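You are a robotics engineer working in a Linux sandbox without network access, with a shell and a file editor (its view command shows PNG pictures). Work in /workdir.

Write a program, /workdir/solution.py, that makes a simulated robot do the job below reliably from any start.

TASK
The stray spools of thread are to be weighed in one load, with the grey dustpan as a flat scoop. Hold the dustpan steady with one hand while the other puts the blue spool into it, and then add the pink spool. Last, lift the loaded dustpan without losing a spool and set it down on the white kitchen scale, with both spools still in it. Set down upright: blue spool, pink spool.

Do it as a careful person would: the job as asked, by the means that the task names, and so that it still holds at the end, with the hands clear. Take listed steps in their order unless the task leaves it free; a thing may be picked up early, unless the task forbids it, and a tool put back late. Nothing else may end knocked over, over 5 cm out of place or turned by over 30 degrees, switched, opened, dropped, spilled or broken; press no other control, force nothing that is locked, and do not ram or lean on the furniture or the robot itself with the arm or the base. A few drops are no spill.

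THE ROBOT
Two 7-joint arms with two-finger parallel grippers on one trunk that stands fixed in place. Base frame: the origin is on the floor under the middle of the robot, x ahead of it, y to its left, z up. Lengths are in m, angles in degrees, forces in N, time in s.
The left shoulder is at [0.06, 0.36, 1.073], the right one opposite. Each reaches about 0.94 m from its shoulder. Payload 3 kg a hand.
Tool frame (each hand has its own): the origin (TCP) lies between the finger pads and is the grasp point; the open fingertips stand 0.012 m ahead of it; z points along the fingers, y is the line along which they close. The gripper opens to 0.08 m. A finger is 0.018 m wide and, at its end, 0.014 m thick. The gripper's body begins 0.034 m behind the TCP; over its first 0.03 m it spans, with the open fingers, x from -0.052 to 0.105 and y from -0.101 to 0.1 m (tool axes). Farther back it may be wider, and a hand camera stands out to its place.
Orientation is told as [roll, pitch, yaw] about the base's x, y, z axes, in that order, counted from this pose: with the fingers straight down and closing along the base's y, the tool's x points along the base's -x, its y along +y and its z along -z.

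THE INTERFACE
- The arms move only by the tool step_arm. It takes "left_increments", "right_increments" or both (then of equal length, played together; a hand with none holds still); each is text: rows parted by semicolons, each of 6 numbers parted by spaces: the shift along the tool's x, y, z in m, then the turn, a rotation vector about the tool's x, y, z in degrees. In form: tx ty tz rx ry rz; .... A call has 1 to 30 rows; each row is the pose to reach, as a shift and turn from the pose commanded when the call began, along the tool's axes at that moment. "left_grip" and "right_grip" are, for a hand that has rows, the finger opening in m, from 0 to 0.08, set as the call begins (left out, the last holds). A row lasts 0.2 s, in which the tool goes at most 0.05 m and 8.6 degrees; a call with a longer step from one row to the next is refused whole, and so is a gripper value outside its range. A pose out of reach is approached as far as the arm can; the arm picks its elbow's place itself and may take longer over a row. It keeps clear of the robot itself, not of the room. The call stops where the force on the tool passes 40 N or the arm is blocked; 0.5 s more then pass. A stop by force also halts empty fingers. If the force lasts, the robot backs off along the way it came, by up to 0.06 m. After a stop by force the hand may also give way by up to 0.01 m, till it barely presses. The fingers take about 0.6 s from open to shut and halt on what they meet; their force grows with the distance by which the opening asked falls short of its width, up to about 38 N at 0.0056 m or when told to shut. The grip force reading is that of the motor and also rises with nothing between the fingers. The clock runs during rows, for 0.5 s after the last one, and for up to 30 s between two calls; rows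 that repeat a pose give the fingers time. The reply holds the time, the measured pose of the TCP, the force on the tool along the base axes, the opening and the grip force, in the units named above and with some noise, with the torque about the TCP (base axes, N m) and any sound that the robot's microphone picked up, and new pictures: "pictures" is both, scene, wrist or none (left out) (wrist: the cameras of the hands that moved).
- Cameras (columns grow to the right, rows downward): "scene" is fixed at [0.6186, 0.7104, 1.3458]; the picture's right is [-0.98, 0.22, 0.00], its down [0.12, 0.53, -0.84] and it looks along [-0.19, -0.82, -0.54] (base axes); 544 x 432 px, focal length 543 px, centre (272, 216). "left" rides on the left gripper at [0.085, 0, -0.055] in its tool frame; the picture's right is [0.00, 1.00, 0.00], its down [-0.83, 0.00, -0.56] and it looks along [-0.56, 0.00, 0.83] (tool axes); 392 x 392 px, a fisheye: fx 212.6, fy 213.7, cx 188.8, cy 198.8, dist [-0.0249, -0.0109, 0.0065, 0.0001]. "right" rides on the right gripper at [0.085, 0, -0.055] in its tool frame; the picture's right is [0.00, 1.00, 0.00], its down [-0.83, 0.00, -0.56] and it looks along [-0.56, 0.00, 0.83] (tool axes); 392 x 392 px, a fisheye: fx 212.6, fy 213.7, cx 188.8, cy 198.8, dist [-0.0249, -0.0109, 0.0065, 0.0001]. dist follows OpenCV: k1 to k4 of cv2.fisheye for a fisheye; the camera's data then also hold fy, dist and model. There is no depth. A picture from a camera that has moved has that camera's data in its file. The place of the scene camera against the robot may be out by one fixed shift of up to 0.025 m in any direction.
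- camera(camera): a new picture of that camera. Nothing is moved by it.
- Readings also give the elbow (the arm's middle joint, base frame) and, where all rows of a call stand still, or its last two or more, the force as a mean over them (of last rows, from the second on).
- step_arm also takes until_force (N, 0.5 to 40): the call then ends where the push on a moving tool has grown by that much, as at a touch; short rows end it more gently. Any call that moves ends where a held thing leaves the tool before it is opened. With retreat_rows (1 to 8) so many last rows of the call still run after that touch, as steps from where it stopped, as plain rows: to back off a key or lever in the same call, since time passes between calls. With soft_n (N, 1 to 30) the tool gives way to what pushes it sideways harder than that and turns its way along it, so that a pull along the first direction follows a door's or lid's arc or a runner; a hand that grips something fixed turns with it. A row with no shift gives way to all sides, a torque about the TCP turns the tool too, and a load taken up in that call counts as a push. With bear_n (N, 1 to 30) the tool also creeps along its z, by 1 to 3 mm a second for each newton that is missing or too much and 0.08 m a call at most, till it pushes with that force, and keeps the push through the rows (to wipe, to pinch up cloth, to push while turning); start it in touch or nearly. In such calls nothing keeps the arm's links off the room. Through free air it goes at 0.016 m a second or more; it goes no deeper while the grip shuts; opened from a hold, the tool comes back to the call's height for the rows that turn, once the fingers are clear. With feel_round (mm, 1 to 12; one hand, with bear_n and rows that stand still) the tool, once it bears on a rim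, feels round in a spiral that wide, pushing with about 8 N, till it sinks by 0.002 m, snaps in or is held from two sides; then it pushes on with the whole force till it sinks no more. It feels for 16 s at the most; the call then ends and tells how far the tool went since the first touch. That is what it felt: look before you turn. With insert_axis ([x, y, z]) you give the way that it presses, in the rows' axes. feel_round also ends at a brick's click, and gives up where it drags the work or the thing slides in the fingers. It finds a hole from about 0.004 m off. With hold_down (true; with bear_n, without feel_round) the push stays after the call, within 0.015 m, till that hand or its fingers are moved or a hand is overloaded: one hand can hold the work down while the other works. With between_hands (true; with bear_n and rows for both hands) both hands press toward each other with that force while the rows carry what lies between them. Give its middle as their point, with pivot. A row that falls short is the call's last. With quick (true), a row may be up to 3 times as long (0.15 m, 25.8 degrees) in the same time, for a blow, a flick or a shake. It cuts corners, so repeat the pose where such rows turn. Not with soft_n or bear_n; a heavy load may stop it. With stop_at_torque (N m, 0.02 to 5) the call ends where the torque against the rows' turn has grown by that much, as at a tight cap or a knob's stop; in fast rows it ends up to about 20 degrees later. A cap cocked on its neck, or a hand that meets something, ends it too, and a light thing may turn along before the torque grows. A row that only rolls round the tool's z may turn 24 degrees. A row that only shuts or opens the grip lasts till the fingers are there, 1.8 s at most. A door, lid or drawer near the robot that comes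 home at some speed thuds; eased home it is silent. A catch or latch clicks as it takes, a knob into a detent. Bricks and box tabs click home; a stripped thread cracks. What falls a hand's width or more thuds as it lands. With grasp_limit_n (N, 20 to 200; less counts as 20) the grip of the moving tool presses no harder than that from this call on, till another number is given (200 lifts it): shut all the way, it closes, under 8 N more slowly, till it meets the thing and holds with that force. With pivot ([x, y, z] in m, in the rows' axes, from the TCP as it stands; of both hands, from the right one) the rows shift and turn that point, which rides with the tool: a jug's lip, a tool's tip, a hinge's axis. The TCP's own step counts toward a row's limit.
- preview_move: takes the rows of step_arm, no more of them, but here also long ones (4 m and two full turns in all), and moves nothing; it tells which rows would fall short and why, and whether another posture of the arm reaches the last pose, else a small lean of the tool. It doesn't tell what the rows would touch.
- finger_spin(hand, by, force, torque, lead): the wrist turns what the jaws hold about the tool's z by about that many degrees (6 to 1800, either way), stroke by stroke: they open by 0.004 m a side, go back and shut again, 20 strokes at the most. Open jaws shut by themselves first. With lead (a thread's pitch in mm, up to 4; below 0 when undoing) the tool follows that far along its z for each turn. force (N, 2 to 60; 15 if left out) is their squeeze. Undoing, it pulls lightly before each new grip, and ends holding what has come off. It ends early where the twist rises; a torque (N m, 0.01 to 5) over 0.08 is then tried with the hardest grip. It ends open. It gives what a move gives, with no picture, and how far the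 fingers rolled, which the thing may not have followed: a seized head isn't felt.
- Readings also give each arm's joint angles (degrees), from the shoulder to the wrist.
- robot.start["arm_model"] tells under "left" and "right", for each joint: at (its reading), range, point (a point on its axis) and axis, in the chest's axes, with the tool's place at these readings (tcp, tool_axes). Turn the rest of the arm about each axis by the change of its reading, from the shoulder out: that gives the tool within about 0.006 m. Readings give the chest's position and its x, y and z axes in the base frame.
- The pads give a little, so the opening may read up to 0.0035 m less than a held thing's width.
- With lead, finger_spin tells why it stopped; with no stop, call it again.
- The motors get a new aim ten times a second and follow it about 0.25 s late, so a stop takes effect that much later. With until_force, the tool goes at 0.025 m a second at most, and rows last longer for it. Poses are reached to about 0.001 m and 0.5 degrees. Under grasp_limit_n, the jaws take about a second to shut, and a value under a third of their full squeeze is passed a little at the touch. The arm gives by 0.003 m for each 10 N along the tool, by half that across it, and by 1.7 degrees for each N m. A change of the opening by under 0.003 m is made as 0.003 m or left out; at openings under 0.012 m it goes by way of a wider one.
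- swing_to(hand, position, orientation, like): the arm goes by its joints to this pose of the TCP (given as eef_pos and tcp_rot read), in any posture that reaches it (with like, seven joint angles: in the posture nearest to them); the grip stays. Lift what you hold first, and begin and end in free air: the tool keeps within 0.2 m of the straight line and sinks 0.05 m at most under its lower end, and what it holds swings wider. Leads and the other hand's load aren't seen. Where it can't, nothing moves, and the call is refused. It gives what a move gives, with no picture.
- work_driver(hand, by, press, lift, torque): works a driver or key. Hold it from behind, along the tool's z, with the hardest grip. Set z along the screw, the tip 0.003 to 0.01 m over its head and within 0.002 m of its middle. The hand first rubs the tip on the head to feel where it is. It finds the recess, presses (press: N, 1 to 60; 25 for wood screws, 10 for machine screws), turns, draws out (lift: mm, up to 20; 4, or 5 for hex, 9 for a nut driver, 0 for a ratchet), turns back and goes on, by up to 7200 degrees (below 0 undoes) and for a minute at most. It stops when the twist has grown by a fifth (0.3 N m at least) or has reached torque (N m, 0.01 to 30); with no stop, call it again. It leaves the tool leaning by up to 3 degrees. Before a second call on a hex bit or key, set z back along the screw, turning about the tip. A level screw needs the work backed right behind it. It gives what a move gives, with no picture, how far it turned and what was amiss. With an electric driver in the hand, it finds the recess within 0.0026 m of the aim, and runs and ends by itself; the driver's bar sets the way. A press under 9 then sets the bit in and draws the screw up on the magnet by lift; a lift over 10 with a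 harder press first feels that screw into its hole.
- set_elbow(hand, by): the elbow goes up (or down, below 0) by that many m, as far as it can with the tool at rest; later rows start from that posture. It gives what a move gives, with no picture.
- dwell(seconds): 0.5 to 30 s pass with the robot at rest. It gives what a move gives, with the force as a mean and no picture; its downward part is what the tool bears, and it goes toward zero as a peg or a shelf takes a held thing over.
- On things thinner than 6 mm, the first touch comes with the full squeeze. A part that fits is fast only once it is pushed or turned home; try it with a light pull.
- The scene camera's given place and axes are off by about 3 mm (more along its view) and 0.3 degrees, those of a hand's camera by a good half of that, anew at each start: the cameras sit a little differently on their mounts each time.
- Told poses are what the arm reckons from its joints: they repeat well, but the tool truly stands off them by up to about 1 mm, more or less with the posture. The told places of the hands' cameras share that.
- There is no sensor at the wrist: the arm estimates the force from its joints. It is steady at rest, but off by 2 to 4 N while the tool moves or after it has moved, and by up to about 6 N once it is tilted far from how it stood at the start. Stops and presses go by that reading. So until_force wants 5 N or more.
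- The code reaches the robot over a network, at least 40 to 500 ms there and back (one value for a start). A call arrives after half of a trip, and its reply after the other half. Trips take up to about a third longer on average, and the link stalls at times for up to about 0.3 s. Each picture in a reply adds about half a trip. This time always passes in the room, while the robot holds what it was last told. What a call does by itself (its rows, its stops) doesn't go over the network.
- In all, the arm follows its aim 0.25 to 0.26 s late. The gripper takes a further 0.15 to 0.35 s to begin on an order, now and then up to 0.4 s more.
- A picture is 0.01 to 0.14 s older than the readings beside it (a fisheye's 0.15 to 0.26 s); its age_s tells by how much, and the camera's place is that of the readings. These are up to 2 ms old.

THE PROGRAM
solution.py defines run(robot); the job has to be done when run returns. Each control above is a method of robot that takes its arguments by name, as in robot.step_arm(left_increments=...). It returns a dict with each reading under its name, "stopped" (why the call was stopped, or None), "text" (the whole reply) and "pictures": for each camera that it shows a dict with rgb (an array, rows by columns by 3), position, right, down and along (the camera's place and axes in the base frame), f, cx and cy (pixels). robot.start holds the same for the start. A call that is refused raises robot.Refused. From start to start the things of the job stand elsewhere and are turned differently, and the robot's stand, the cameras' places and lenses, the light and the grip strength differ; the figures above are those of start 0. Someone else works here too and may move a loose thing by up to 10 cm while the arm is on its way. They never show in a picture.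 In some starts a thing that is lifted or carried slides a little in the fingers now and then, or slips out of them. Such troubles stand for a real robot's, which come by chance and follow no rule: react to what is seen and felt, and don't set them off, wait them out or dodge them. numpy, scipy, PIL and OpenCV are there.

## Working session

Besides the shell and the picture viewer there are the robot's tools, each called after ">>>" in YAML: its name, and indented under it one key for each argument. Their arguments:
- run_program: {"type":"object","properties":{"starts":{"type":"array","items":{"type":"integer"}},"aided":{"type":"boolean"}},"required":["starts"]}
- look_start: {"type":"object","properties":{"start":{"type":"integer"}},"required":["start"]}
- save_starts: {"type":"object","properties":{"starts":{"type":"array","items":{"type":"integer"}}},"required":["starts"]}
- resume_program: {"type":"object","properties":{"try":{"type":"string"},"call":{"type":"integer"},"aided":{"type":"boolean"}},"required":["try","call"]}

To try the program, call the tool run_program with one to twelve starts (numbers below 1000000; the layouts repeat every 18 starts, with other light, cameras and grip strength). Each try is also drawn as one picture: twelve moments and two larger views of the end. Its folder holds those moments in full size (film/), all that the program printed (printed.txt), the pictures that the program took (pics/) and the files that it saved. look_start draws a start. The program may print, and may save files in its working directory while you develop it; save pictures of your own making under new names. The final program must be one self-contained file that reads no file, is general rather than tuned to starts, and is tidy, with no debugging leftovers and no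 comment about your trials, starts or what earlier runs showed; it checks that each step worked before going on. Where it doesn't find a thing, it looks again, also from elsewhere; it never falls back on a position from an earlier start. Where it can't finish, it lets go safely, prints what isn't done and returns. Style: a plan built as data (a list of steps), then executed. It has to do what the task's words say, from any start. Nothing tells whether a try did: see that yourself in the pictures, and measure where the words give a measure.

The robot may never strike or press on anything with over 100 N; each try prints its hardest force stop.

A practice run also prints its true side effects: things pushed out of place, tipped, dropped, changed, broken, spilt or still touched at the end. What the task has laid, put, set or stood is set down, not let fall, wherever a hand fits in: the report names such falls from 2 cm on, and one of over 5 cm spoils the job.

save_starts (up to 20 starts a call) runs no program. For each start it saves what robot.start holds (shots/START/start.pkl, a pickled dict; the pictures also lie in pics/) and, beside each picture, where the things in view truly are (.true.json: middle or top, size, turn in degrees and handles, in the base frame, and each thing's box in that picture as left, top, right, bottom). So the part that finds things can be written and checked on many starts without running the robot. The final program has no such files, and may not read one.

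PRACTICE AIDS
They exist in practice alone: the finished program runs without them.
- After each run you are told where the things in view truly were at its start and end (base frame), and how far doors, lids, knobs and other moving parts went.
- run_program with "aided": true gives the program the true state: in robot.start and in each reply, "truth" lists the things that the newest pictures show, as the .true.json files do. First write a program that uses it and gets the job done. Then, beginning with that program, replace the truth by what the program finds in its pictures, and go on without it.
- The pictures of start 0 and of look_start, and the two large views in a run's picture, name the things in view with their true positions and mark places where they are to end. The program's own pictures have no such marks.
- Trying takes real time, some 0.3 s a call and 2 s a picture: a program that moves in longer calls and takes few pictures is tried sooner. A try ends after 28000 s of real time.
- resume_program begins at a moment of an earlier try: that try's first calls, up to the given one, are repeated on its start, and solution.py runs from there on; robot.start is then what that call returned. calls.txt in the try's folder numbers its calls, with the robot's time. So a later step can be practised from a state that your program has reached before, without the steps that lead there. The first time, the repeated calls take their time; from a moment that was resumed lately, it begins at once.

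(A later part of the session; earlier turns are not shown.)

```bash
cd /workdir; cat dev/s4_job.py
```

```text
# ---------------------------------------------------------------- grips and room for them

HOLDER, LOADER = "left", "right"
PAN_OPENING, WIDE, NARROW = 0.05, 0.056, 0.042
# The steadying grip is far back on the handle, which leaves room for the other hand. The lifting
# grip is deep and has the fingers against the back wall, which keeps the dustpan from drooping.
STEADY_GRIP = np.array([-0.14, 0, 0.05, 0, 0, 0])
LIFT_GRIP = np.array([-0.0545, 0, 0.033, 0, -3, 0])
HANDLE_ROOT = (-0.052, 0.0, 0.045)
PAN_CLEARANCE, MOST_SAG, CARRY_STRIDE = 0.025, 0.016, 0.035
SPOOL_GRIP_HEIGHT, LYING_GRIP_HEIGHT = 0.024, 0.017
SPOTS = ((0.065, 0.04), (0.065, -0.04), (0.065, 0.06), (0.065, -0.06), (0.065, 0.015), (0.065, -0.015))
# A lying spool is taken at one lean and set down at the other, which leaves it all but upright.
TAKE_LEAN, STAND_LEAN = 25, -52
STANDING_PLACES = lattice(np.arange(0.32, 0.53, 0.04), np.arange(-0.25, 0.06, 0.05))

LOOKOUTS = (("left", pose_of(0.42, 0.25, 0.34)), ("right", pose_of(0.42, -0.18, 0.34)),
            ("right", pose_of(0.48, -0.22, 0.22, 170)), ("right", pose_of(0.40, -0.36, 0.22, 70)),
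            ("left", pose_of(0.42, 0.30, 0.22, -90)), ("right", pose_of(0.55, 0.0, 0.22, 180)),
            ("right", pose_of(0.58, -0.22, 0.26)), ("left", pose_of(0.58, 0.15, 0.26, -20)),
            ("left", pose_of(0.50, 0.45, 0.26)), ("right", pose_of(0.40, 0.10, 0.20, 90)))
PARKED = {"left": pose_of(0.42, 0.48, 0.30), "right": pose_of(0.40, -0.40, 0.28, 35)}

SpoolMove = namedtuple("SpoolMove", "cost take opening put")


def clearance(poses, points, opening, hanging=0.012):
    """For each pose of a hand, the least distance to the points from it and from what hangs so far under its TCP."""
    # Fingers, links, body and camera, as boxes (x from, x to, half width, lowest z) that go on upward.
    boxes = ((-0.014, 0.014, opening / 2 + 0.016, -hanging), (-0.014, 0.014, opening / 2 + 0.035, 0.008),
             (-0.05, 0.052, 0.1, 0.034), (-0.105, -0.05, 0.04, 0.036))
    x, y, z = np.moveaxis(within(poses, points), -1, 0)
    gaps = [np.linalg.norm(np.maximum(0, [np.maximum(x_from - x, x - x_to), np.abs(y) - half, low - z]), axis=0)
            for x_from, x_to, half, low in boxes]
    return np.min(gaps, axis=(0, -1))


def lack(values, wanted):
    return np.maximum(0, wanted - values)


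def steady_pose(pan):
    """The holding hand on the handle, leaning away from the other hand as far as is easy on its arm."""
    poses = [combined(pan, STEADY_GRIP - [0, 0, 0, 0, lean, 0]) for lean in (15, 8, 0)]
    return min(poses, key=lambda pose: strain(HOLDER, pose))


def lift_pose(pan, back=0.0):
    return combined(pan, LIFT_GRIP - [back, 0, 0, 0, 0, 0])


def pan_lookout(pan):
    """Where the loading hand looks into the dustpan from over the lip."""
    return eased(LOADER, combined(resting(pan, None), [0.135, 0, 0.18, 0, 0, 180]))


def spool_lookout(take):
    """Where the loading hand sees a spool aslant before it takes it in this pose."""
    return eased(LOADER, combined(pose_of(take[0], take[1], TRAVEL_HEIGHT, take[5]), [-0.06, 0, 0, 0, take[4] / 2, 0]))


def awkwardness(pan):
    """Zero if one hand can hold the dustpan where it lies while the other comes in over its lip."""
    loading = combined(pan, [SPOTS[0][0], 0, 0.03, 0, 0, 180])
    return (strain(HOLDER, steady_pose(pan)) + strain(HOLDER, lift_pose(pan)) + strain(LOADER, loading)
            + max(0.0, abs(wrap(pan[5] + 90)) - 45) * 0.005)


def blend(hand, start, end, count):
    """Poses of the dustpan on its way, turning in the direction that the holding hand can follow."""
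    turn = unwound(hand, lift_pose(end))[5] - unwound(hand, lift_pose(start))[5]
    return np.linspace(start, np.r_[end[:5], start[5] + turn], count)


# ---------------------------------------------------------------- the job

class Job:
    """What is known of the things, and the acts that the plan is made of."""

    def __init__(self, robot):
        self.arms = Arms(robot)
        self.pan = self.pan_as_found = self.pan_in_hand = self.scale = None
        self.spools = dict.fromkeys(THREADS)
        self.overview = []
        self.held = dict.fromkeys(SHOULDERS)
        self.set_down = set()

    # What holds, as last seen

    def upright(self, colour):
        return stands(self.spools[colour])

    def in_pan(self, colour):
        local = within(self.pan, self.spools[colour][:3])
        return colour in self.set_down and self.upright(colour) and outside_pan(local) < -0.005 and local[0] < 0.125

    def loaded(self):
        return all(self.in_pan(colour) for colour in THREADS)

    def ready_to_load(self):
        return self.loaded() or awkwardness(self.pan) < 0.045

    def steadied(self):
        return self.loaded() or self.holds(HOLDER)

    def weighed(self):
        off = within(self.scale, placed(self.pan, PAN_BALANCE)[0]) - SCALE_PLATFORM
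        button = outside_pan(within(self.pan, placed(self.scale, SCALE_BUTTON)[0]))
        return "dustpan" in self.set_down and np.all(np.abs(off[:2]) < (0.05, 0.06)) and button > 0.01 and self.loaded()

    def holds(self, hand):
        return self.held[hand] is not None and self.arms.opening(hand) > 0.01

    # Looking

    def floor_under(self, point):
        if self.pan is not None and outside_pan(within(self.pan, point)) < 0:
            return placed(self.pan, [*within(self.pan, point)[:2], PAN_FLOOR])[0, 2] - TABLE
        return SCALE_TOP if self.scale is not None and over_scale(self.scale, point) else 0.0

    def see_pan(self, views, anywhere=False):
        pose = find_pan(views, self.scale, self.pan, anywhere)
        if pose is not None:
            self.pan = pose
        return pose

    def see_scale(self, views):
        pose = find_scale([view if self.pan is None else view.blanked(PAN, self.pan) for view in views], self.scale)
        if pose is not None:
            self.scale = pose
        return pose

    def see_spool(self, views, colour, anywhere_in_pan=False):
        last = self.spools[colour]

        def is_expected(pose):
            return (last is not None and distance(pose, last) < 0.015 and stands(pose) == stands(last)
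                    or anywhere_in_pan and self.pan is not None and outside_pan(within(self.pan, pose[:3])) < 0)

        pose = find_spool(views, colour, self.floor_under, last, is_expected)
        if pose is not None:
            self.spools[colour] = pose
        return pose

    def look_from(self, hand, lookout):
        """Take a picture from a place, after getting the other hand out of the way if it is free."""
        for other in SHOULDERS:
            if other != hand and not self.holds(other) and distance(self.arms.pose(other), lookout) < 0.3:
                self.arms.travel(other, PARKED[other])
        self.arms.travel(hand, lookout)
        return [self.arms.look(hand)]

    def lookouts(self):
        yield from LOOKOUTS[:2]
        if self.set_down:
            yield LOADER, pan_lookout(self.pan)
        yield from LOOKOUTS[2:]

    def survey(self):
        """Look over the table, from more places while anything is missing."""
        self.overview = []
        for hand, lookout in self.lookouts():
            self.overview += self.look_from(hand, lookout)
            if len(self.overview) < 2:
                continue
            found = {"dustpan": self.see_pan(self.overview, anywhere=True)}
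            self.see_scale(self.overview)
            found["scale"] = self.scale
            for colour in THREADS:
                found[colour + " spool"] = self.see_spool(self.overview, colour, len(self.overview) > 4)
            missing = [name for name, pose in found.items() if pose is None]
            if not missing:
                self.pan_as_found = self.pan if self.pan_as_found is None else self.pan_as_found
                return
        raise Trouble("not found: " + ", ".join(missing))

    def check_pan(self, lookout):
        """See the dustpan, and each spool that has been put into it, from a place."""
        views = self.look_from(LOADER, lookout)
        if self.see_pan(views) is None:
            raise Trouble("the dustpan isn't seen where it should be")
        for colour in THREADS:
            if colour in self.set_down and self.see_spool(views, colour) is None:
                raise Trouble(f"the {colour} spool isn't seen in the dustpan")

    def approach(self, hand, poses_for, see):
        """Bring the hand close over a thing until two looks in a row show it at rest under the hand."""
        for _ in range(4):
            lookout = poses_for()[0]
            if all(see(self.look_from(hand, eased(hand, raised(lookout, up)))) is None for up in (0.0, 0.13)):
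                break
            lookout, close, expected = poses_for()
            if abs(unwound(hand, close)[5] - self.arms.pose(hand)[5]) > 30 or distance(lookout, self.arms.pose(hand)) > 0.06:
                self.arms.travel(hand, lookout)
            self.arms.reach(hand, close)
            first = see([self.arms.look(hand)])
            self.arms.wait(0.5)
            second = see([self.arms.look(hand)])
            if first is not None and second is not None and alike(first, second, 0.004) and alike(expected, second, 0.01):
                return
        raise Trouble(f"the {hand} hand lost sight of what it was going for")

    def bare_table(self, poses, points):
        """For each pose, the share of these points of it that have been seen to lie over bare table."""
        below = placed(poses, points) * [1, 1, 0] + [0, 0, TABLE]
        tones = np.array([view.read(below) for view in self.overview])
        return (wood(tones) * tones[..., 3]).max(0).mean(-1)

    # Gripping and letting go

    def close_on(self, hand, name):
        self.held[hand] = name
        self.set_down.discard(name)
        self.arms.grip(hand, 0.0)
        self.check_hold(hand)

    def check_hold(self, hand):
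        if not self.holds(hand):
            raise Trouble(f"the {hand} hand is empty but should hold the " + (
                "dustpan" if self.held[hand] == "dustpan" else f"{self.held[hand]} spool"))

    def release(self, hand, opening):
        self.arms.grip(hand, opening)
        self.held[hand] = None

    def let_go(self):
        """Set down whatever is held, open the hands and take them away."""
        for hand in (LOADER, HOLDER):
            pose = self.arms.pose(hand)
            if self.holds(hand):
                if self.held[hand] != "dustpan":
                    self.arms.feel(hand, raised(pose, TABLE + LYING_GRIP_HEIGHT - pose[2]))
                elif self.pan_in_hand is not None:
                    self.arms.feel(hand, lift_pose(resting(self.pan, self.scale)))
                self.release(hand, self.arms.opening(hand) + 0.026)
            self.arms.rise(hand)
            self.release(hand, WIDE)
            self.arms.travel(hand, PARKED[hand])
        self.pan_in_hand = None

    # The dustpan

    def straddle_handle(self, hand, grip_pose):
        """Bring the open fingers down on both sides of the handle."""
        def poses_for():
            lookout = eased(hand, combined(resting(self.pan, None), [-0.05, 0, 0.23, 0, 0, 0]))
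            return lookout, raised(grip_pose(self.pan), 0.07), self.pan

        self.arms.grip(hand, PAN_OPENING)
        self.approach(hand, poses_for, self.see_pan)
        if not self.arms.feel(hand, grip_pose(self.pan)):
            raise Trouble(f"the {hand} hand met something on its way down to the handle")

    def hold_pan(self):
        self.straddle_handle(HOLDER, steady_pose)
        self.close_on(HOLDER, "dustpan")
        self.check_pan(pan_lookout(self.pan))

    def grip_to_lift(self, hand):
        """With the fingers about the handle: slide them up to the back wall, shut them and note how the dustpan sits."""
        self.release(hand, PAN_OPENING)
        self.pan_in_hand = None
        if not all(self.arms.feel(hand, lift_pose(self.pan, back)) for back in (0.013, -0.004)):
            raise Trouble(f"the {hand} hand met something along the handle")
        self.close_on(hand, "dustpan")
        hand_pose, views = self.arms.pose(hand), [self.arms.look(hand)]
        self.carried_to(combined(hand_pose, inverse(LIFT_GRIP)))
        seen = fit(views, outline_score(PAN), self.pan, (0.006, 0.006, 0.005, 3, 3, 3), 8, HANDLE_ROOT)
        if outline_quality(views, PAN, seen)[0] < 0.7:
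            raise Trouble("the dustpan doesn't sit in the hand as it should")
        self.pan_in_hand = combined(inverse(hand_pose), seen)

    def sag(self, hand):
        """How far the dustpan's lowest corner has sunk in the hand since it was gripped."""
        gripped, views = combined(self.arms.pose(hand), self.pan_in_hand), [self.arms.look(hand)]
        slides = [(0, 0, -down, 0, droop, 0) for down, droop in ((0, 0), (0, 5), (0, 10), (0.009, 2), (0.018, 2))]
        fits = [fit(views, outline_score(PAN), guess, (0.001, 0.001, 0.005, 1.5, 2.5, 0.5), pivot=HANDLE_ROOT)
                for guess in combined(gripped, about(slides, HANDLE_ROOT))]
        seen = max(fits, key=lambda pose: outline_score(PAN)(views[0], pose, pose, 0.001))
        if outline_quality(views, PAN, seen)[0] < 0.5:
            return np.inf
        return (placed(gripped, PAN_CORNERS) - placed(seen, PAN_CORNERS))[:, 2].max()

    def carried_to(self, pose):
        """Note that the dustpan, with what stands in it, has been moved."""
        for colour in filter(self.in_pan, THREADS):
            self.spools[colour] = combined(pose, combined(inverse(self.pan), self.spools[colour]))
        self.pan = pose

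    def carry(self, hand, pose, speed):
        arrived = self.arms.move(hand, lift_pose(pose), speed)
        self.carried_to(combined(self.arms.pose(hand), inverse(LIFT_GRIP)))
        self.check_hold(hand)
        return arrived

    def fly_pan(self, hand, goal):
        """Lift the dustpan and carry it in short strides, over the goal or, if it slides, over a level place."""
        height = max(goal[2], self.pan[2]) - TABLE + PAN_CLEARANCE
        start, end = (pose_of(pose[0], pose[1], height, pose[5]) for pose in (self.pan, goal))
        corners = placed(blend(hand, start, end, 20), PAN_CORNERS)
        length = np.linalg.norm(np.diff(corners, axis=0), axis=-1).max(1).sum()
        way = blend(hand, start, end, int(np.ceil(length / CARRY_STRIDE)) + 1)
        for stride, pose in enumerate(way):
            free = self.carry(hand, pose, 0.06 if stride else 0.03)
            if free and self.sag(hand) < MOST_SAG:
                continue
            level = [k for k in range(len(way) if free else stride) if lies_level(way[k], self.scale)]
            nearest = min(level, key=lambda k: abs(k - stride), default=stride)
            if nearest != stride:
                for refuge in (self.pan, way[nearest]):
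                    self.carry(hand, raised(refuge, 0.012), 0.05)
            if not free:
                raise Trouble(f"the {hand} hand is hindered in carrying the dustpan")
            return nearest == len(way) - 1
        return True

    def move_pan(self, hand, goal_for):
        """Carry the dustpan to a goal; if it slides in the fingers, set it down and grip it anew."""
        if not self.holds(hand):
            self.straddle_handle(hand, lambda pan: lift_pose(pan, 0.013))
        for _ in range(6):
            self.grip_to_lift(hand)
            arrived = self.fly_pan(hand, goal_for())
            self.carried_to(resting(self.pan, self.scale))
            landed = self.arms.feel(hand, lift_pose(self.pan), above=0.03)
            self.check_hold(hand)
            self.pan_in_hand = None
            if not landed:
                raise Trouble("the dustpan came down on something")
            if arrived:
                self.release(hand, PAN_OPENING)
                self.arms.move(hand, combined(self.arms.pose(hand), [-0.013, 0, 0.001, 0, 0, 0]), 0.04)
                self.arms.travel(hand, PARKED[hand])
                return
            print("The dustpan slid in the fingers; gripping it anew.")
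        raise Trouble("the dustpan keeps sliding")

    def turn_goal(self, hand):
        """A place with room for the dustpan, near where it was found, at which it can be loaded."""
        strays = [spool[:3] for spool in self.spools.values() if outside_pan(within(self.pan, spool[:3])) > 0]
        edges, home = placed(self.scale, SCALE[0].points), self.pan_as_found

        def cost(goal):
            gaps = np.min([outside_pan(within(blend(hand, self.pan, goal, 15), spool))[:, 0] for spool in strays]
                          + [np.ones(15)], axis=0)
            return (distance(goal, home) + 5 * awkwardness(goal) + 10 * strain(hand, lift_pose(goal))
                    + 10 * lack(gaps.min(), 0.035) + 3 * lack(gaps[-1], 0.07)
                    + 10 * lack(outside_pan(within(goal, edges)).min(), 0.02))

        shifts = lattice(np.arange(0, 0.11, 0.025), np.arange(-0.1, 0.11, 0.04), np.arange(-90, -45, 8))
        return min((pose_of(home[0] + dx, home[1] + dy, 0.0, yaw) for dx, dy, yaw in shifts), key=cost)

    def turn_pan(self):
        hand = min((HOLDER, LOADER), key=lambda hand: strain(hand, lift_pose(self.pan)) + 0.02 * (hand == LOADER))
        for other in SHOULDERS:
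            if other != hand:
                self.arms.travel(other, PARKED[other])
        self.move_pan(hand, lambda: self.turn_goal(hand))
        self.survey()

    def scale_goal(self):
        """The dustpan well on the platform, off the button, with little overhang and within the arm's reach."""
        dx, dy, yaw = lattice(np.arange(-0.04, 0.041, 0.005), np.arange(-0.05, 0.051, 0.005), np.arange(-180, 180, 5)).T
        middles = np.c_[placed(self.scale, SCALE_PLATFORM) + np.c_[dx, dy, 0 * dx], 0 * dx, 0 * dx, yaw]
        goals = combined(middles, np.r_[np.negative(PAN_BALANCE), 0, 0, 0])
        button = outside_pan(within(goals, placed(self.scale, SCALE_BUTTON)))[:, 0]
        overhang = (np.abs(within(self.scale, placed(goals, PAN_CORNERS))[..., :2]) - SCALE_HALF).max((1, 2))
        cost = (np.hypot(dx, dy) + 0.0001 * np.abs(wrap(yaw - self.pan[5])) + 5 * lack(button, 0.024)
                + 2 * lack(0.095, overhang) + 10 * strain(HOLDER, lift_pose(goals)))
        return goals[cost.argmin()]

    def weigh(self):
        x, y, _ = placed(self.scale, SCALE_PLATFORM)[0]
        lookout = eased(LOADER, pose_of(x - 0.09, y, 0.26))
        uncovered = outside_pan(within(self.pan, self.scale[:3])) > 0.1
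        if self.see_scale(self.look_from(LOADER, lookout)) is None and uncovered:
            self.scale = None
            raise Trouble("the scale isn't where it was")
        self.arms.travel(LOADER, PARKED[LOADER])
        self.move_pan(HOLDER, self.scale_goal)
        self.set_down.add("dustpan")
        self.check_pan(lookout)
        self.see_scale([self.arms.look(LOADER)])

    # The spools

    def obstacles(self, colour):
        """Points on everything known that the hand must not touch while it handles this spool."""
        others = [placed(pose, SPOOL[0].points[::4]) for other, pose in self.spools.items() if other != colour]
        return np.vstack([placed(self.pan, PAN_RIM), placed(self.scale, SCALE[0].points), *others])

    def easiest(self, colour, poses, opening, cost=0.0):
        """Of some poses for the loading hand, the one with most ease and room, and what it costs."""
        poses = np.array(poses)
        room = clearance(poses, self.obstacles(colour), opening)
        cost = cost + 10 * strain(LOADER, poses) + 10 * lack(room, 0.012)
        return cost.min(), poses[cost.argmin()]

    def loading_move(self, colour):
        """The easiest way, at one lean, to take a standing spool up and to stand it in the dustpan."""
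        spool, holder, moves = self.spools[colour], placed(self.arms.pose(HOLDER), [0, 0, 0.12]), []
        rim = [(-0.125, -0.04, 0), (-0.125, 0.04, 0), (0, -0.12, 0), (0, 0.12, 0)]
        for lean in (0, 10, 20):
            puts = combined(self.pan, [(x, y, PAN_FLOOR + SPOOL_GRIP_HEIGHT, 0, -lean, 180) for x, y in SPOTS])
            apart = np.linalg.norm(placed(puts, [0, 0, 0.12])[:, 0] - holder, axis=1)
            put_cost, put = self.easiest(colour, puts, NARROW, 2 * lack(apart, 0.215) + 0.001 * np.arange(len(puts)))
            takes = lattice(*np.c_[raised(spool, SPOOL_GRIP_HEIGHT - SPOOL_HALF)[:3]], [0], [-lean], range(0, 360, 10))
            costs = 0.0001 * np.abs(twist(LOADER, takes) - twist(LOADER, put)) - 0.03 * self.bare_table(takes, rim)
            for opening, extra in ((WIDE, 0.0), (NARROW, 0.04)):
                take_cost, take = self.easiest(colour, takes, opening, costs)
                moves.append(SpoolMove(put_cost + take_cost + extra + 0.002 * lean, take, opening, put))
        return min(moves, key=lambda move: move.cost)

    def righting_move(self, colour):
        """The easiest way to stand a lying spool on the table or, where there's no room to lean, to lay it there."""
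        spool, moves = self.spools[colour], []
        puts = np.array([pose_of(*place, SPOOL_HALF, bearing(LOADER, place), STAND_LEAN) for place in STANDING_PLACES])
        around = np.vstack([ring(0.06, 0, 8), ring(0.11, 0.06, 8)])
        nearest = np.linalg.norm(self.obstacles(colour)[:, None, :2] - STANDING_PLACES, axis=-1).min(0)
        _, put = self.easiest(colour, puts, NARROW, 0.05 * np.linalg.norm(STANDING_PLACES - spool[:2], axis=1)
                              + lack(nearest, 0.12) - 0.3 * self.bare_table(puts, around))
        # At a lean the hand must come from the spool's top. A spool that is only laid gets its top outward.
        middle = raised(spool, LYING_GRIP_HEIGHT - SPOOL_RADIUS)
        for turn, lean, opening, extra in ((180, TAKE_LEAN, NARROW, 0.0), (180, 0, NARROW, 0.07), (0, 0, NARROW, 0.07),
                                           (90, 0, WIDE, 0.08), (-90, 0, WIDE, 0.08)):
            cost, take = self.easiest(colour, [[*middle[:3], 0, -lean, heading(top_of(spool)) + turn]], opening, extra)
            laid = pose_of(put[0], put[1], LYING_GRIP_HEIGHT - 0.001, put[5] + turn)
            moves.append(SpoolMove(cost, take, opening, put if lean else laid))
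        return min(moves, key=lambda move: move.cost)

    def take_spool(self, colour, move_for):
        """Grip a spool; tells where it is to be set down."""
        stood, moves = self.upright(colour), []

        def poses_for():
            if self.upright(colour) != stood:
                raise Trouble(f"the {colour} spool isn't as it seemed from afar")
            moves.append(move_for(colour))
            return spool_lookout(moves[-1].take), raised(moves[-1].take, 0.052), self.spools[colour]

        self.arms.grip(LOADER, WIDE)
        self.approach(LOADER, poses_for, lambda views: self.see_spool(views, colour))
        spool, (_, take, opening, put) = self.spools[colour], moves[-1]
        skew = 0.0 if stood else (heading(top_of(spool)) - take[5] + 45) % 90 - 45
        if opening != WIDE:
            self.arms.grip(LOADER, opening)
        if not self.arms.feel(LOADER, np.r_[spool[:2], take[2:5], take[5] + skew]):
            raise Trouble(f"the {LOADER} hand met something on its way down to the {colour} spool")
        self.close_on(LOADER, colour)
        return put

    def put_spool(self, colour, put):
        """Carry the held spool as low as there is room, set it down by feel and let go of it."""
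        take, points = self.arms.pose(LOADER), self.obstacles(colour)
        way = np.linspace(take, unwound(LOADER, put), 40)
        lift = next((up for up in (0.03, 0.045) if clearance(raised(way, up), points, 0.02, 0.03).min() > 0.008), 0.065)
        for pose, speed in ((take, 0.06), (put, 0.1)):
            self.arms.reach(LOADER, raised(pose, lift), speed)
            self.check_hold(LOADER)
        landed = self.arms.feel(LOADER, raised(put, -0.001), above=0.008)
        self.check_hold(LOADER)
        if not landed:
            raise Trouble(f"the {colour} spool came down on something")
        self.release(LOADER, self.arms.opening(LOADER) + 0.025)
        self.spools[colour] = combined(self.arms.pose(LOADER), combined(inverse(take), self.spools[colour]))
        self.arms.rise(LOADER)

    def stand_up(self, colour):
        for _ in range(3):
            put = self.take_spool(colour, self.righting_move)
            self.put_spool(colour, put)
            if self.see_spool(self.look_from(LOADER, spool_lookout(put * [1, 1, 1, 0, 0, 1])), colour) is None:
                raise Trouble(f"the {colour} spool isn't seen where it was set down")
            if self.upright(colour):
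                return

    def load(self, colour):
        put = self.take_spool(colour, self.loading_move)
        self.check_hold(HOLDER)
        self.put_spool(colour, put)
        self.set_down.add(colour)
        self.check_pan(pan_lookout(self.pan))


# ---------------------------------------------------------------- the plan

Step = namedtuple("Step", "name act is_done args", defaults=[()])

PLAN = (
    Step("stand the blue spool up if it has fallen", Job.stand_up, Job.upright, ("blue",)),
    Step("stand the pink spool up if it has fallen", Job.stand_up, Job.upright, ("pink",)),
    Step("turn the dustpan's mouth toward the loading hand", Job.turn_pan, Job.ready_to_load),
    Step("hold the dustpan steady", Job.hold_pan, Job.steadied),
    Step("stand the blue spool in the dustpan", Job.load, Job.in_pan, ("blue",)),
    Step("stand the pink spool in the dustpan", Job.load, Job.in_pan, ("pink",)),
    Step("set the loaded dustpan on the scale", Job.weigh, Job.weighed),
)
ATTEMPTS = 8


def run(robot):
    job, to_do = Job(robot), PLAN
    for _ in range(ATTEMPTS):
        try:
            job.survey()
            for index, step in enumerate(PLAN):
                to_do = PLAN[index:]
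                if not step.is_done(job, *step.args):
                    step.act(job, *step.args)
                    if not step.is_done(job, *step.args):
                        raise Trouble("this didn't work: " + step.name)
            print("Done: the dustpan is on the scale with both spools upright in it.")
            return
        except (Trouble, robot.Refused) as trouble:
            print(f"Trouble: {trouble}.")
            job.let_go()
    print("Not done: " + "; ".join(step.name for step in to_do) + ".")
```

```bash
cd /workdir; cat dev/wrap.py; echo ------; cat dev/drop2.py; echo -----; cat dev/sum.py; echo ----; cat dev/t12.py; echo; cat dev/tl.py
```

```text
# ---- dev only
import pickle, sys, traceback
_LOG=[]; _TR={}; _OUT=[]; _ST={}
def _note(tr):
    if not tr: return
    tr=tr['things'] if isinstance(tr,dict) else tr
    for t in tr:
        if t['name']=='dustpan' and 'centre' in t: _TR['pan']=t
        if t['name']=='kitchen scale': _TR['scale']=t
    sp=[t for t in tr if t['name']=='thread spool']
    if len(sp)==2: _TR['blue'],_TR['pink']=sp
    for t in sp if len(sp)==1 and 'blue' in _TR else []:
        _TR[min(('blue','pink'),key=lambda k:np.linalg.norm(np.subtract(_TR[k]['centre'],t['centre'])))]=t
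def _stack(): return '/'.join(f.name for f in traceback.extract_stack()[:-2] if f.filename.endswith('solution.py') and f.name[0] not in '_<' and f.name not in('run','call','w'))
class _Robot:
    def __init__(s,r): s.r=r; s.start=r.start; s.Refused=r.Refused; _note(r.start.get('truth')); _ST.update(r.start); s.n=0
    def __getattr__(s,name):
        def call(**kw):
            s.n+=1
            try: r=getattr(s.r,name)(**kw)
            except s.Refused as e: _OUT.append('%d REFUSED %s %s %s'%(s.n,name,_stack(),e)); raise
            if name=='camera':
                _note(r.get('truth')); c=kw['camera']
                _LOG.append(dict(tag=_stack(),n=s.n,cam=c,pic=r['pictures'][c],known=dict(_TR),st={k:v for k,v in _ST.items() if k not in('pictures','truth','arm_model')}))
                _OUT.append('%d LOOK#%d %s %s'%(s.n,len(_LOG)-1,c,_stack()))
            elif name!='preview_move':
                _ST.update(r); h=kw.get('hand') or ('left' if 'left_increments' in kw else 'right')
                ex=[l for l in r['text'].split('\n') if not l.startswith(('left','right','chest','time')) and l.strip()]
                _OUT.append('%d t=%.1f %s %s %s %s op %.4f F %s q %s %s %s'%(s.n,r['time'],_stack(),h[0],r[h+'_eef_pos'],r[h+'_tcp_rot'],r[h+'_opening'],r[h+'_ft_force'],np.round(r[h+'_joint angles']).astype(int).tolist(),'STOP '+r['stopped'] if r['stopped'] else '',ex or ''))
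            return r
        return call
def _spy(name,key):
    f=getattr(Job,name)
    def w(self,*a,**kw):
        p=f(self,*a,**kw); k=key or a[1]; t=_TR.get(k); m=''
        if p is not None and t is not None:
            m='err %.1f %.1f'%tuple(1e3*(p[:2]-t['centre'][:2]))+(' yaw %.1f'%wrap(p[5]-t['yaw']-(90 if k=='scale' else 0)) if key else '')+' tilt %d'%t['tilt']
        q=''
        if p is not None: q=np.round(outline_quality(a[0],PAN if k=='pan' else SCALE,p),2) if key else '%.2f %s'%(max(spool_quality(v,THREADS[k],p) for v in a[0]),'' if stands(p) else 'LYING')
        _OUT.append('   SEE %s %s q %s %s'%(k,None if p is None else p.round(3).tolist(),q,m)); return p
    setattr(Job,name,w)
_spy('see_pan','pan'); _spy('see_scale','scale'); _spy('see_spool',None)
def _tell(name):
    f=getattr(Job,name)
    def w(self,*a):
        v=f(self,*a); _OUT.append('   %s %s %s'%(name.upper(),np.round(np.hstack(v) if isinstance(v,tuple) else v,3 if isinstance(v,tuple) else 4).tolist(),(_TR['pan']['centre'],_TR['pan']['tilt']) if name=='sag' and 'pan' in _TR else '')); return v
    setattr(Job,name,w)
for _n in('sag','scale_goal','turn_goal','loading_move','righting_move'): _tell(_n)
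_print=print
def print(*a): _OUT.append('PRINT '+' '.join(map(str,a))); _print(*a)
_run=run
def run(robot):
    try: _run(_Robot(robot))
    finally: pickle.dump(_LOG,open('log.pkl','wb')); open('trace.txt','w').write('\n'.join(_OUT)+'\n')
------


# ---- dev only: topples a spool inside the pan, or lets the pan go on its way, to practise the recovery
_DROP={}
def _plan(self):
    if not _DROP:
        rng=np.random.default_rng(int(self.arms.robot.start['pictures']['scene']['rgb'].sum())%100000)
        _DROP.update(kind=KIND,colour=rng.choice(['blue','pink']),u=rng.uniform(.02,.1),v=rng.uniform(-.07,.07),yaw=rng.uniform(-50,50),s=rng.choice([1,-1]),at=rng.uniform(.25,1),done=False)
    return _DROP
_load=Job.load
def _load2(self,colour):
    D=_plan(self)
    if D['kind']!='spool' or D['done'] or colour!=D['colour']: return _load(self,colour)
    D['done']=True
    def mv(c):
        m=self.loading_move(c); sp=self.spools[c]
        takes=lattice(*np.c_[raised(sp,.002)[:3]],[0],[28*D['s']],range(0,360,20))
        _,take=self.easiest(c,takes,WIDE,.0001*abs(twist(LOADER,takes)-twist(LOADER,m.put)))
        puts=combined(self.pan,[(D['u']+du,v,.036,0,-25*D['s'],180+y) for du in(0,.02,.04,.06) for v in(D['v'],D['v']/2,-D['v'],-.05) for y in(D['yaw'],D['yaw']/2,0)])
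        return SpoolMove(0,take,WIDE,self.easiest(c,puts,NARROW,.0005*np.arange(len(puts)))[1])
    put=self.take_spool(colour,mv)
    self.arms.reach(LOADER,raised(self.arms.pose(LOADER),.07)); self.arms.move(LOADER,raised(put,.06)); self.arms.feel(LOADER,put)
    self.arms.grip(LOADER,.042); self.held[LOADER]=None
    raise Trouble('practice topple '+colour)
_i=[k for k,s in enumerate(PLAN) if s.act is _load]
PLAN=tuple(s._replace(act=_load2) if s.act is _load else s for s in PLAN)
_carry=Job.carry
def _carry2(self,hand,pose,speed):
    D=_plan(self); r=_carry(self,hand,pose,speed)
    if D['kind']=='pan' and not D['done'] and self.loaded():
        D.setdefault('d0',distance(self.pan,self.scale))
        if distance(self.pan,self.scale)-.08<(1-D['at'])*(D['d0']-.08):
            D['done']=True; print('practice pan drop at',self.pan.round(2).tolist()); self.arms.grip(hand,.045); self.arms.grip(hand,0); self.check_hold(hand)
    return r
Job.carry=_carry2
-----
import sys,glob,re
import numpy as np
for d in sorted(sum((glob.glob('runs/'+p+'*') for p in sys.argv[1:]),[])):
    try: L=open(d+'/trace.txt').read().split('\n')
    except Exception as e: print(d,'no trace'); continue
    sag=[float(l.split()[1]) for l in L if l.startswith('   SAG')]
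    see={}
    for l in L:
        m=re.match(r'   SEE (\w+) (None|\[.*?\]) q\s*\[?\s*([\d.]+)?',l)
        if m:
            e=re.search(r'err (\S+) (\S+)',l)
            see.setdefault(m[1],[]).append((float(m[3]) if m[2]!='None' else -1, np.hypot(float(e[1]),float(e[2])) if e else 0))
    print(d.split('/')[1],'sag max %s'%(sorted(sag)[-3:]), ' '.join('%s q%.2f e%.0f n%d'%(k,min([q for q,_ in v if q>0] or [0]),max(e for _,e in v),sum(q<0 for q,_ in v)) for k,v in see.items()))
    for l in L:
        if 'STOP' in l or 'REFUSED' in l or ('PRINT' in l and 'Done:' not in l) or 'LYING' in l or re.search(r"\['",l): print('     ',re.sub(r' op \S+ F','',l)[:260])
----
import sys; sys.path.insert(0,'dev')
from tl import *
ims=[];lab=[]
for a in sys.argv[1:]:
    r,i,col=a.split(':'); e=pickle.load(open(glob.glob('runs/'+r+'/log.pkl')[0],'rb'))[int(i)]
    v=V(e); th=THREADS[col]; K=e['known']; pan=tpose('pan',K['pan']); sc=tpose('scale',K['scale'])
    def floor(p):
        if outside_pan(within(pan,p))<0: return pan[2]-TABLE+PAN_FLOOR
        return SCALE_TOP if over_scale(sc,p) else 0.
    x,y,_=K[col]['centre']; items=[]
    for px,py,fl in thread_patches(v,th,floor):
        if distance((px,py),(x,y))>.04: continue
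        fits=[fit_spool(v,th,pose_of(px,py,fl+SPOOL_HALF))]+[fit_spool(v,th,pose_of(px,py,fl+SPOOL_RADIUS,yaw,89.9)) for yaw in range(0,180,30)]
        b=max(fits[1:],key=lambda f:f[0]); items+=[(col,fits[0][1]),(col,b[1],(255,255,0))]
        print(a,'%.2f %.2f'%(fits[0][0],b[0]),np.round(end_face(v,within(fits[0][1],v.eye),fits[0][1]),2),np.round(end_face(v,within(b[1],v.eye),b[1]),2))
    im=draw(e['pic'],items,4,v)
    u,w=(cam.project(e['pic'],np.array([K[col]['centre']]))[0]*4).astype(int)
    im=np.pad(im,((190,190),(190,190),(0,0)))[w:w+380,u:u+380]; ims.append(im); lab.append(a)
sheet(ims,min(4,len(ims)),'tmp/a.png',lab)

import time,sys
exec(open('/workdir/dev/s1_geom.py').read()+open('/workdir/dev/s2_see.py').read())
from ds import *
import cam
def tpose(name,t):
    c=np.array(t['centre'],float)
    if name=='pan': return np.r_[c[:2],c[2]-0.032,0,0,t['yaw']]
    if name=='scale': return np.r_[c[:2],TABLE,0,0,t['yaw']+90]
    return np.r_[c,0,0,0]
M=dict(pan=PAN,scale=SCALE,blue=SPOOL,pink=SPOOL)
def draw(pic,items,k=2,view=None):
    im=pic['rgb'].copy()
    if view is not None: im[view.tones[...,3]<.5,0]=150
    im=cv2.resize(im,None,fx=k,fy=k,interpolation=cv2.INTER_CUBIC)
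    for n,p,*col in items:
        if p is None: continue
        pts,_=silhouette(M[n],within(p,pic['position']))
        for u,v in cam.project(pic,placed(p,pts)):
            cv2.circle(im,(int(round((u+.5)*k-.5)),int(round((v+.5)*k-.5))),1,col[0] if col else (0,255,0),-1)
    return im
def hp(e): h=e['cam']; return np.array(list(e['st'][h+'_eef_pos'])+list(e['st'][h+'_tcp_rot']))
def V(e): return View(e['pic'],hp(e),e['st'][e['cam']+'_opening'])
def err(p,t): return 'NONE' if p is None else '%5.1f %5.1f %4.1f'%(*(1000*(p-t)[:2]),wrap(p[5]-t[5]))
```

```bash
cd /workdir; ls runs | tail -20; grep -n -E "RIGHTING|PRINT|STOP|SEE (blue|pink) .*LYING" runs/021_start3/trace.txt | cut -c1-230 | head -24
```

```text
019_start25
019_start27
019_start29
019_start31
020_start20
020_start21
020_start25
020_start27
020_start29
020_start31
020_start32
020_start33
021_start0
021_start13
021_start15
021_start2
021_start3
021_start5
021_start7
021_start9
54:PRINT Trouble: practice topple blue.
68:   SEE blue [0.473, 0.236, 0.759, 0.0, -89.9, 150.281] q 0.43 LYING err 0.9 -5.9 tilt 90
71:   RIGHTING_MOVE [0.12, 0.473, 0.236, 0.762, 0.0, -25.0, 150.281, 0.042, 0.52, -0.05, 0.762, 0.0, 52.0, 33.977] 
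75:   SEE blue [0.476, 0.242, 0.759, 0.0, -89.9, -30.498] q 0.59 LYING err 4.5 0.1 tilt 90
76:   RIGHTING_MOVE [0.12, 0.476, 0.242, 0.762, 0.0, -25.0, 329.502, 0.042, 0.52, -0.05, 0.762, 0.0, 52.0, 33.977] 
80:   SEE blue [0.473, 0.241, 0.759, 0.0, -89.9, 330.067] q 0.64 LYING err 0.9 -1.0 tilt 90
83:   SEE blue [0.473, 0.241, 0.759, 0.0, -89.9, 330.101] q 0.65 LYING err 0.8 -1.1 tilt 90
85:54 t=112.2 stand_up/take_spool/feel/move r [0.4743, 0.2423, 0.7827] [0.5, -24.3, -29.8] op 0.0417 F [-1.5, -0.2, -2.9] q [71, 56, -15, 78, -16, 48, 103] STOP stopped in row 9 (right hand): the force on the tool changed by as mu
86:PRINT Trouble: the right hand met something on its way down to the blue spool.
98:   SEE blue [0.472, 0.236, 0.759, 0.0, -89.9, -30.565] q 0.47 LYING err 0.4 -7.2 tilt 90
101:   RIGHTING_MOVE [0.12, 0.472, 0.236, 0.762, 0.0, -25.0, 329.435, 0.042, 0.52, -0.05, 0.762, 0.0, 52.0, 33.977] 
105:   SEE blue [0.472, 0.24, 0.759, 0.0, -89.9, 150.688] q 0.40 LYING err 0.4 -2.9 tilt 90
106:   RIGHTING_MOVE [0.12, 0.472, 0.24, 0.762, 0.0, -25.0, 150.688, 0.042, 0.52, -0.05, 0.762, 0.0, 52.0, 33.977] 
110:   SEE blue [0.472, 0.246, 0.759, 0.0, -89.9, -30.241] q 0.48 LYING err -0.5 2.9 tilt 90
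113:   SEE blue [0.471, 0.246, 0.759, 0.0, -89.9, -30.018] q 0.48 LYING err -0.5 2.8 tilt 90
114:   RIGHTING_MOVE [0.12, 0.471, 0.246, 0.762, 0.0, -25.0, 329.982, 0.042, 0.52, -0.05, 0.762, 0.0, 52.0, 33.977] 
119:   SEE blue [0.472, 0.242, 0.759, 0.0, -89.9, 328.044] q 0.47 LYING err -0.4 -0.9 tilt 90
120:   RIGHTING_MOVE [0.12, 0.472, 0.242, 0.762, 0.0, -25.0, 328.044, 0.042, 0.52, -0.05, 0.762, 0.0, 52.0, 33.977] 
123:   SEE blue [0.471, 0.242, 0.759, 0.0, -89.9, 330.38] q 0.60 LYING err -0.5 -0.7 tilt 90
126:   SEE blue [0.471, 0.242, 0.759, 0.0, -89.9, 330.405] q 0.60 LYING err -0.7 -0.7 tilt 90
128:82 t=166.4 stand_up/take_spool/feel/move r [0.4712, 0.2433, 0.7825] [0.1, -24.2, -30.3] op 0.0417 F [-0.5, 1.3, -0.6] q [71, 56, -14, 78, -16, 49, 104] STOP stopped in row 9 (right hand): the force on the tool changed by as mu
129:PRINT Trouble: the right hand met something on its way down to the blue spool.
141:   SEE blue [0.473, 0.236, 0.758, 0.0, -89.9, 330.095] q 0.46 LYING err 0.5 -6.9 tilt 90
144:   RIGHTING_MOVE [0.12, 0.473, 0.236, 0.761, 0.0, -25.0, 330.095, 0.042, 0.52, -0.05, 0.762, 0.0, 52.0, 33.977] 
```

```bash
cd /workdir; grep -n -E "SEE pan|PRINT|left_incre|hold_pan" runs/021_start15/trace.txt | cut -c1-200 | head -50
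```

```text
5:   SEE pan [0.428, 0.308, 0.74, 0.0, 0.0, -90.183] q [0.81 1.4 ] err -2.2 0.3 yaw -0.2 tilt 0
9:5 t=9.4 hold_pan/straddle_handle/grip l [0.4201, 0.2498, 1.0798] [0.0, 0.1, -0.1] op 0.0499 F [-0.8, -0.6, -0.8] q [16, -31, 1, 148, 0, 63, 17]  
10:6 t=12.9 hold_pan/straddle_handle/approach/look_from/travel l [0.4284, 0.3588, 0.9698] [-0.2, -0.1, -90.0] op 0.0499 F [-0.6, -0.8, 1.0] q [1, -23, -1, 159, -1, 44, -89]  
11:7 LOOK#2 left hold_pan/straddle_handle/approach/look_from/look
12:   SEE pan [0.427, 0.308, 0.74, 0.0, 0.0, -90.176] q [0.79 0.94] err -3.1 0.2 yaw -0.2 tilt 0
13:8 t=16.7 hold_pan/straddle_handle/approach/reach/move l [0.4277, 0.4475, 0.8603] [0.3, -14.6, -90.6] op 0.0499 F [-0.5, 0.6, 0.8] q [4, -1, -20, 156, 27, 31, -131]  
14:9 LOOK#3 left hold_pan/straddle_handle/approach/look
15:   SEE pan [0.432, 0.407, 0.74, 0.0, 0.0, -90.883] q [0.85 0.72] err -2.7 0.1 yaw 0.1 tilt 0
16:10 t=19.1 hold_pan/straddle_handle/approach/wait r [0.4198, -0.1797, 1.0803] [-0.1, -0.1, 0.0] op 0.0801 F [-1.7, 1.2, -2.4] q [25, -26, 1, 144, 0, 62, 26]  
17:11 LOOK#4 left hold_pan/straddle_handle/approach/look
18:   SEE pan [0.432, 0.407, 0.74, 0.0, 0.0, -90.859] q [0.85 0.72] err -2.6 0.1 yaw 0.1 tilt 0
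19:12 t=21.9 hold_pan/straddle_handle/approach/look_from/travel/rise/move l [0.4276, 0.4475, 0.8998] [0.3, -14.6, -90.6] op 0.0499 F [-1.1, 0.2, -2.8] q [2, -8, -20, 157, 19, 37, -123]  
20:13 t=23.6 hold_pan/straddle_handle/approach/look_from/travel l [0.4328, 0.4569, 0.9703] [0.1, -0.3, -90.8] op 0.0499 F [0.7, -1.8, -0.6] q [-15, -19, 0, 156, 1, 44, -106]  
21:14 LOOK#5 left hold_pan/straddle_handle/approach/look_from/look
22:   SEE pan [0.432, 0.407, 0.74, 0.0, 0.0, -90.675] q [0.78 0.96] err -2.6 -0.0 yaw 0.3 tilt 0
23:15 t=27.3 hold_pan/straddle_handle/approach/reach/move l [0.4339, 0.5477, 0.8599] [-0.2, -14.7, -90.7] op 0.0499 F [-1.9, 1.6, -0.6] q [-17, 6, -12, 147, 23, 37, -140]  
24:16 LOOK#6 left hold_pan/straddle_handle/approach/look
25:   SEE pan [0.432, 0.407, 0.74, 0.0, 0.0, -90.847] q [0.8  0.73] err -2.6 -0.5 yaw 0.2 tilt 0
26:17 t=29.7 hold_pan/straddle_handle/approach/wait r [0.4198, -0.1797, 1.0803] [-0.1, -0.1, 0.0] op 0.0801 F [-0.2, 1.7, -1.4] q [25, -26, 1, 144, 0, 62, 26]  
27:18 LOOK#7 left hold_pan/straddle_handle/approach/look
28:   SEE pan [0.432, 0.407, 0.74, 0.0, 0.0, -90.858] q [0.8  0.73] err -2.6 -0.3 yaw 0.1 tilt 0
29:19 t=35.0 hold_pan/straddle_handle/feel/move l [0.4349, 0.5469, 0.7899] [0.2, -15.0, -90.8] op 0.0499 F [-1.3, -2.1, -0.6] q [-19, 18, -8, 145, 34, 29, -149]  
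30:20 t=36.5 hold_pan/close_on/grip l [0.4348, 0.5469, 0.79] [0.0, -15.0, -90.6] op 0.0220 F [-1.2, -1.2, -0.1] q [-19, 18, -8, 145, 34, 29, -149]  
31:21 t=39.5 hold_pan/check_pan/look_from/travel r [0.4296, 0.2722, 0.9199] [0.1, -0.1, 89.3] op 0.0801 F [0.5, -0.7, -0.3] q [58, 42, 2, 79, -1, 59, -29]  
32:22 LOOK#8 right hold_pan/check_pan/look_from/look
33:   SEE pan [0.432, 0.407, 0.74, 0.0, 0.0, -90.676] q [0.71 0.91] err -1.0 1.0 yaw 0.3 tilt 0
55:   SEE pan [0.431, 0.407, 0.74, 0.0, 0.0, -90.779] q [0.73 0.88] err -1.9 0.9 yaw 0.2 tilt 0
75:PRINT Trouble: practice topple pink.
87:   SEE pan [0.431, 0.406, 0.74, 0.0, 0.0, -91.06] q [0.8 1.3] err -2.2 -0.8 yaw -0.1 tilt 0
94:   SEE pan [0.431, 0.407, 0.74, 0.0, 0.0, -91.018] q [0.77 2.18] err -2.0 -0.2 yaw -0.0 tilt 0
122:84 t=179.8 hold_pan/straddle_handle/grip l [0.4199, 0.4798, 1.0399] [0.1, 0.0, 0.0] op 0.0499 F [-0.5, -0.2, -0.2] q [-18, -28, -1, 151, -1, 56, -18]  
123:85 t=182.9 hold_pan/straddle_handle/approach/look_from/travel l [0.4317, 0.457, 0.9696] [-0.1, -0.1, -91.1] op 0.0499 F [-1.5, -0.8, 0.8] q [-15, -20, 0, 156, 0, 44, -106]  
124:86 LOOK#23 left hold_pan/straddle_handle/approach/look_from/look
125:   SEE pan [0.43, 0.407, 0.74, 0.0, 0.0, -90.845] q [0.79 0.95] err -2.7 -0.2 yaw 0.2 tilt 0
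126:87 t=186.7 hold_pan/straddle_handle/approach/reach/move l [0.4322, 0.547, 0.8606] [0.1, -14.9, -90.6] op 0.0499 F [-1.0, -0.5, -0.1] q [-16, 5, -13, 147, 24, 37, -140]  
127:88 LOOK#24 left hold_pan/straddle_handle/approach/look
128:   SEE pan [0.43, 0.407, 0.74, 0.0, 0.0, -91.314] q [0.82 0.73] err -3.3 -0.3 yaw -0.3 tilt 0
129:89 t=189.2 hold_pan/straddle_handle/approach/wait r [0.399, 0.0061, 0.9001] [-0.1, 0.0, 47.0] op 0.0407 F [-0.9, 0.4, -0.6] q [49, 8, -2, 138, 0, 35, 0]  
130:90 LOOK#25 left hold_pan/straddle_handle/approach/look
131:   SEE pan [0.43, 0.407, 0.74, 0.0, 0.0, -91.338] q [0.83 0.73] err -3.4 -0.3 yaw -0.3 tilt 0
132:91 t=194.6 hold_pan/straddle_handle/feel/move l [0.4333, 0.5466, 0.7897] [0.1, -14.9, -91.6] op 0.0499 F [0.8, 1.9, 1.2] q [-18, 18, -9, 145, 34, 29, -150]  
133:92 t=196.1 hold_pan/close_on/grip l [0.4333, 0.5466, 0.7898] [-0.1, -14.8, -91.4] op 0.0220 F [-0.3, -0.9, 0.0] q [-18, 18, -9, 145, 34, 29, -149]  
134:93 t=198.8 hold_pan/check_pan/look_from/travel r [0.4267, 0.2719, 0.9199] [-0.1, 0.1, 88.5] op 0.0407 F [-0.5, -1.2, -1.7] q [58, 42, 2, 80, -2, 59, -28]  
135:94 LOOK#26 right hold_pan/check_pan/look_from/look
136:   SEE pan [0.428, 0.408, 0.74, 0.0, 0.0, -91.505] q [0.73 0.88] err -1.1 0.8 yaw 0.5 tilt 0
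154:PRINT Trouble: the right hand didn't get to its place (stopped in row 22 (right hand): the held thing left the tool).
166:   SEE pan [0.428, 0.407, 0.74, 0.0, 0.0, -91.714] q [0.79 1.29] err -1.5 -0.4 yaw 0.3 tilt 0
173:   SEE pan [0.428, 0.407, 0.74, 0.0, 0.0, -91.71] q [0.76 2.17] err -1.0 0.4 yaw 0.3 tilt 0
195:PRINT Trouble: the right hand didn't get to its place (stopped in row 9 (right hand): the held thing left the tool).
205:   SEE pan [0.428, 0.406, 0.74, 0.0, 0.0, -91.548] q [0.79 1.29] err -1.3 -0.7 yaw 0.5 tilt 0
```

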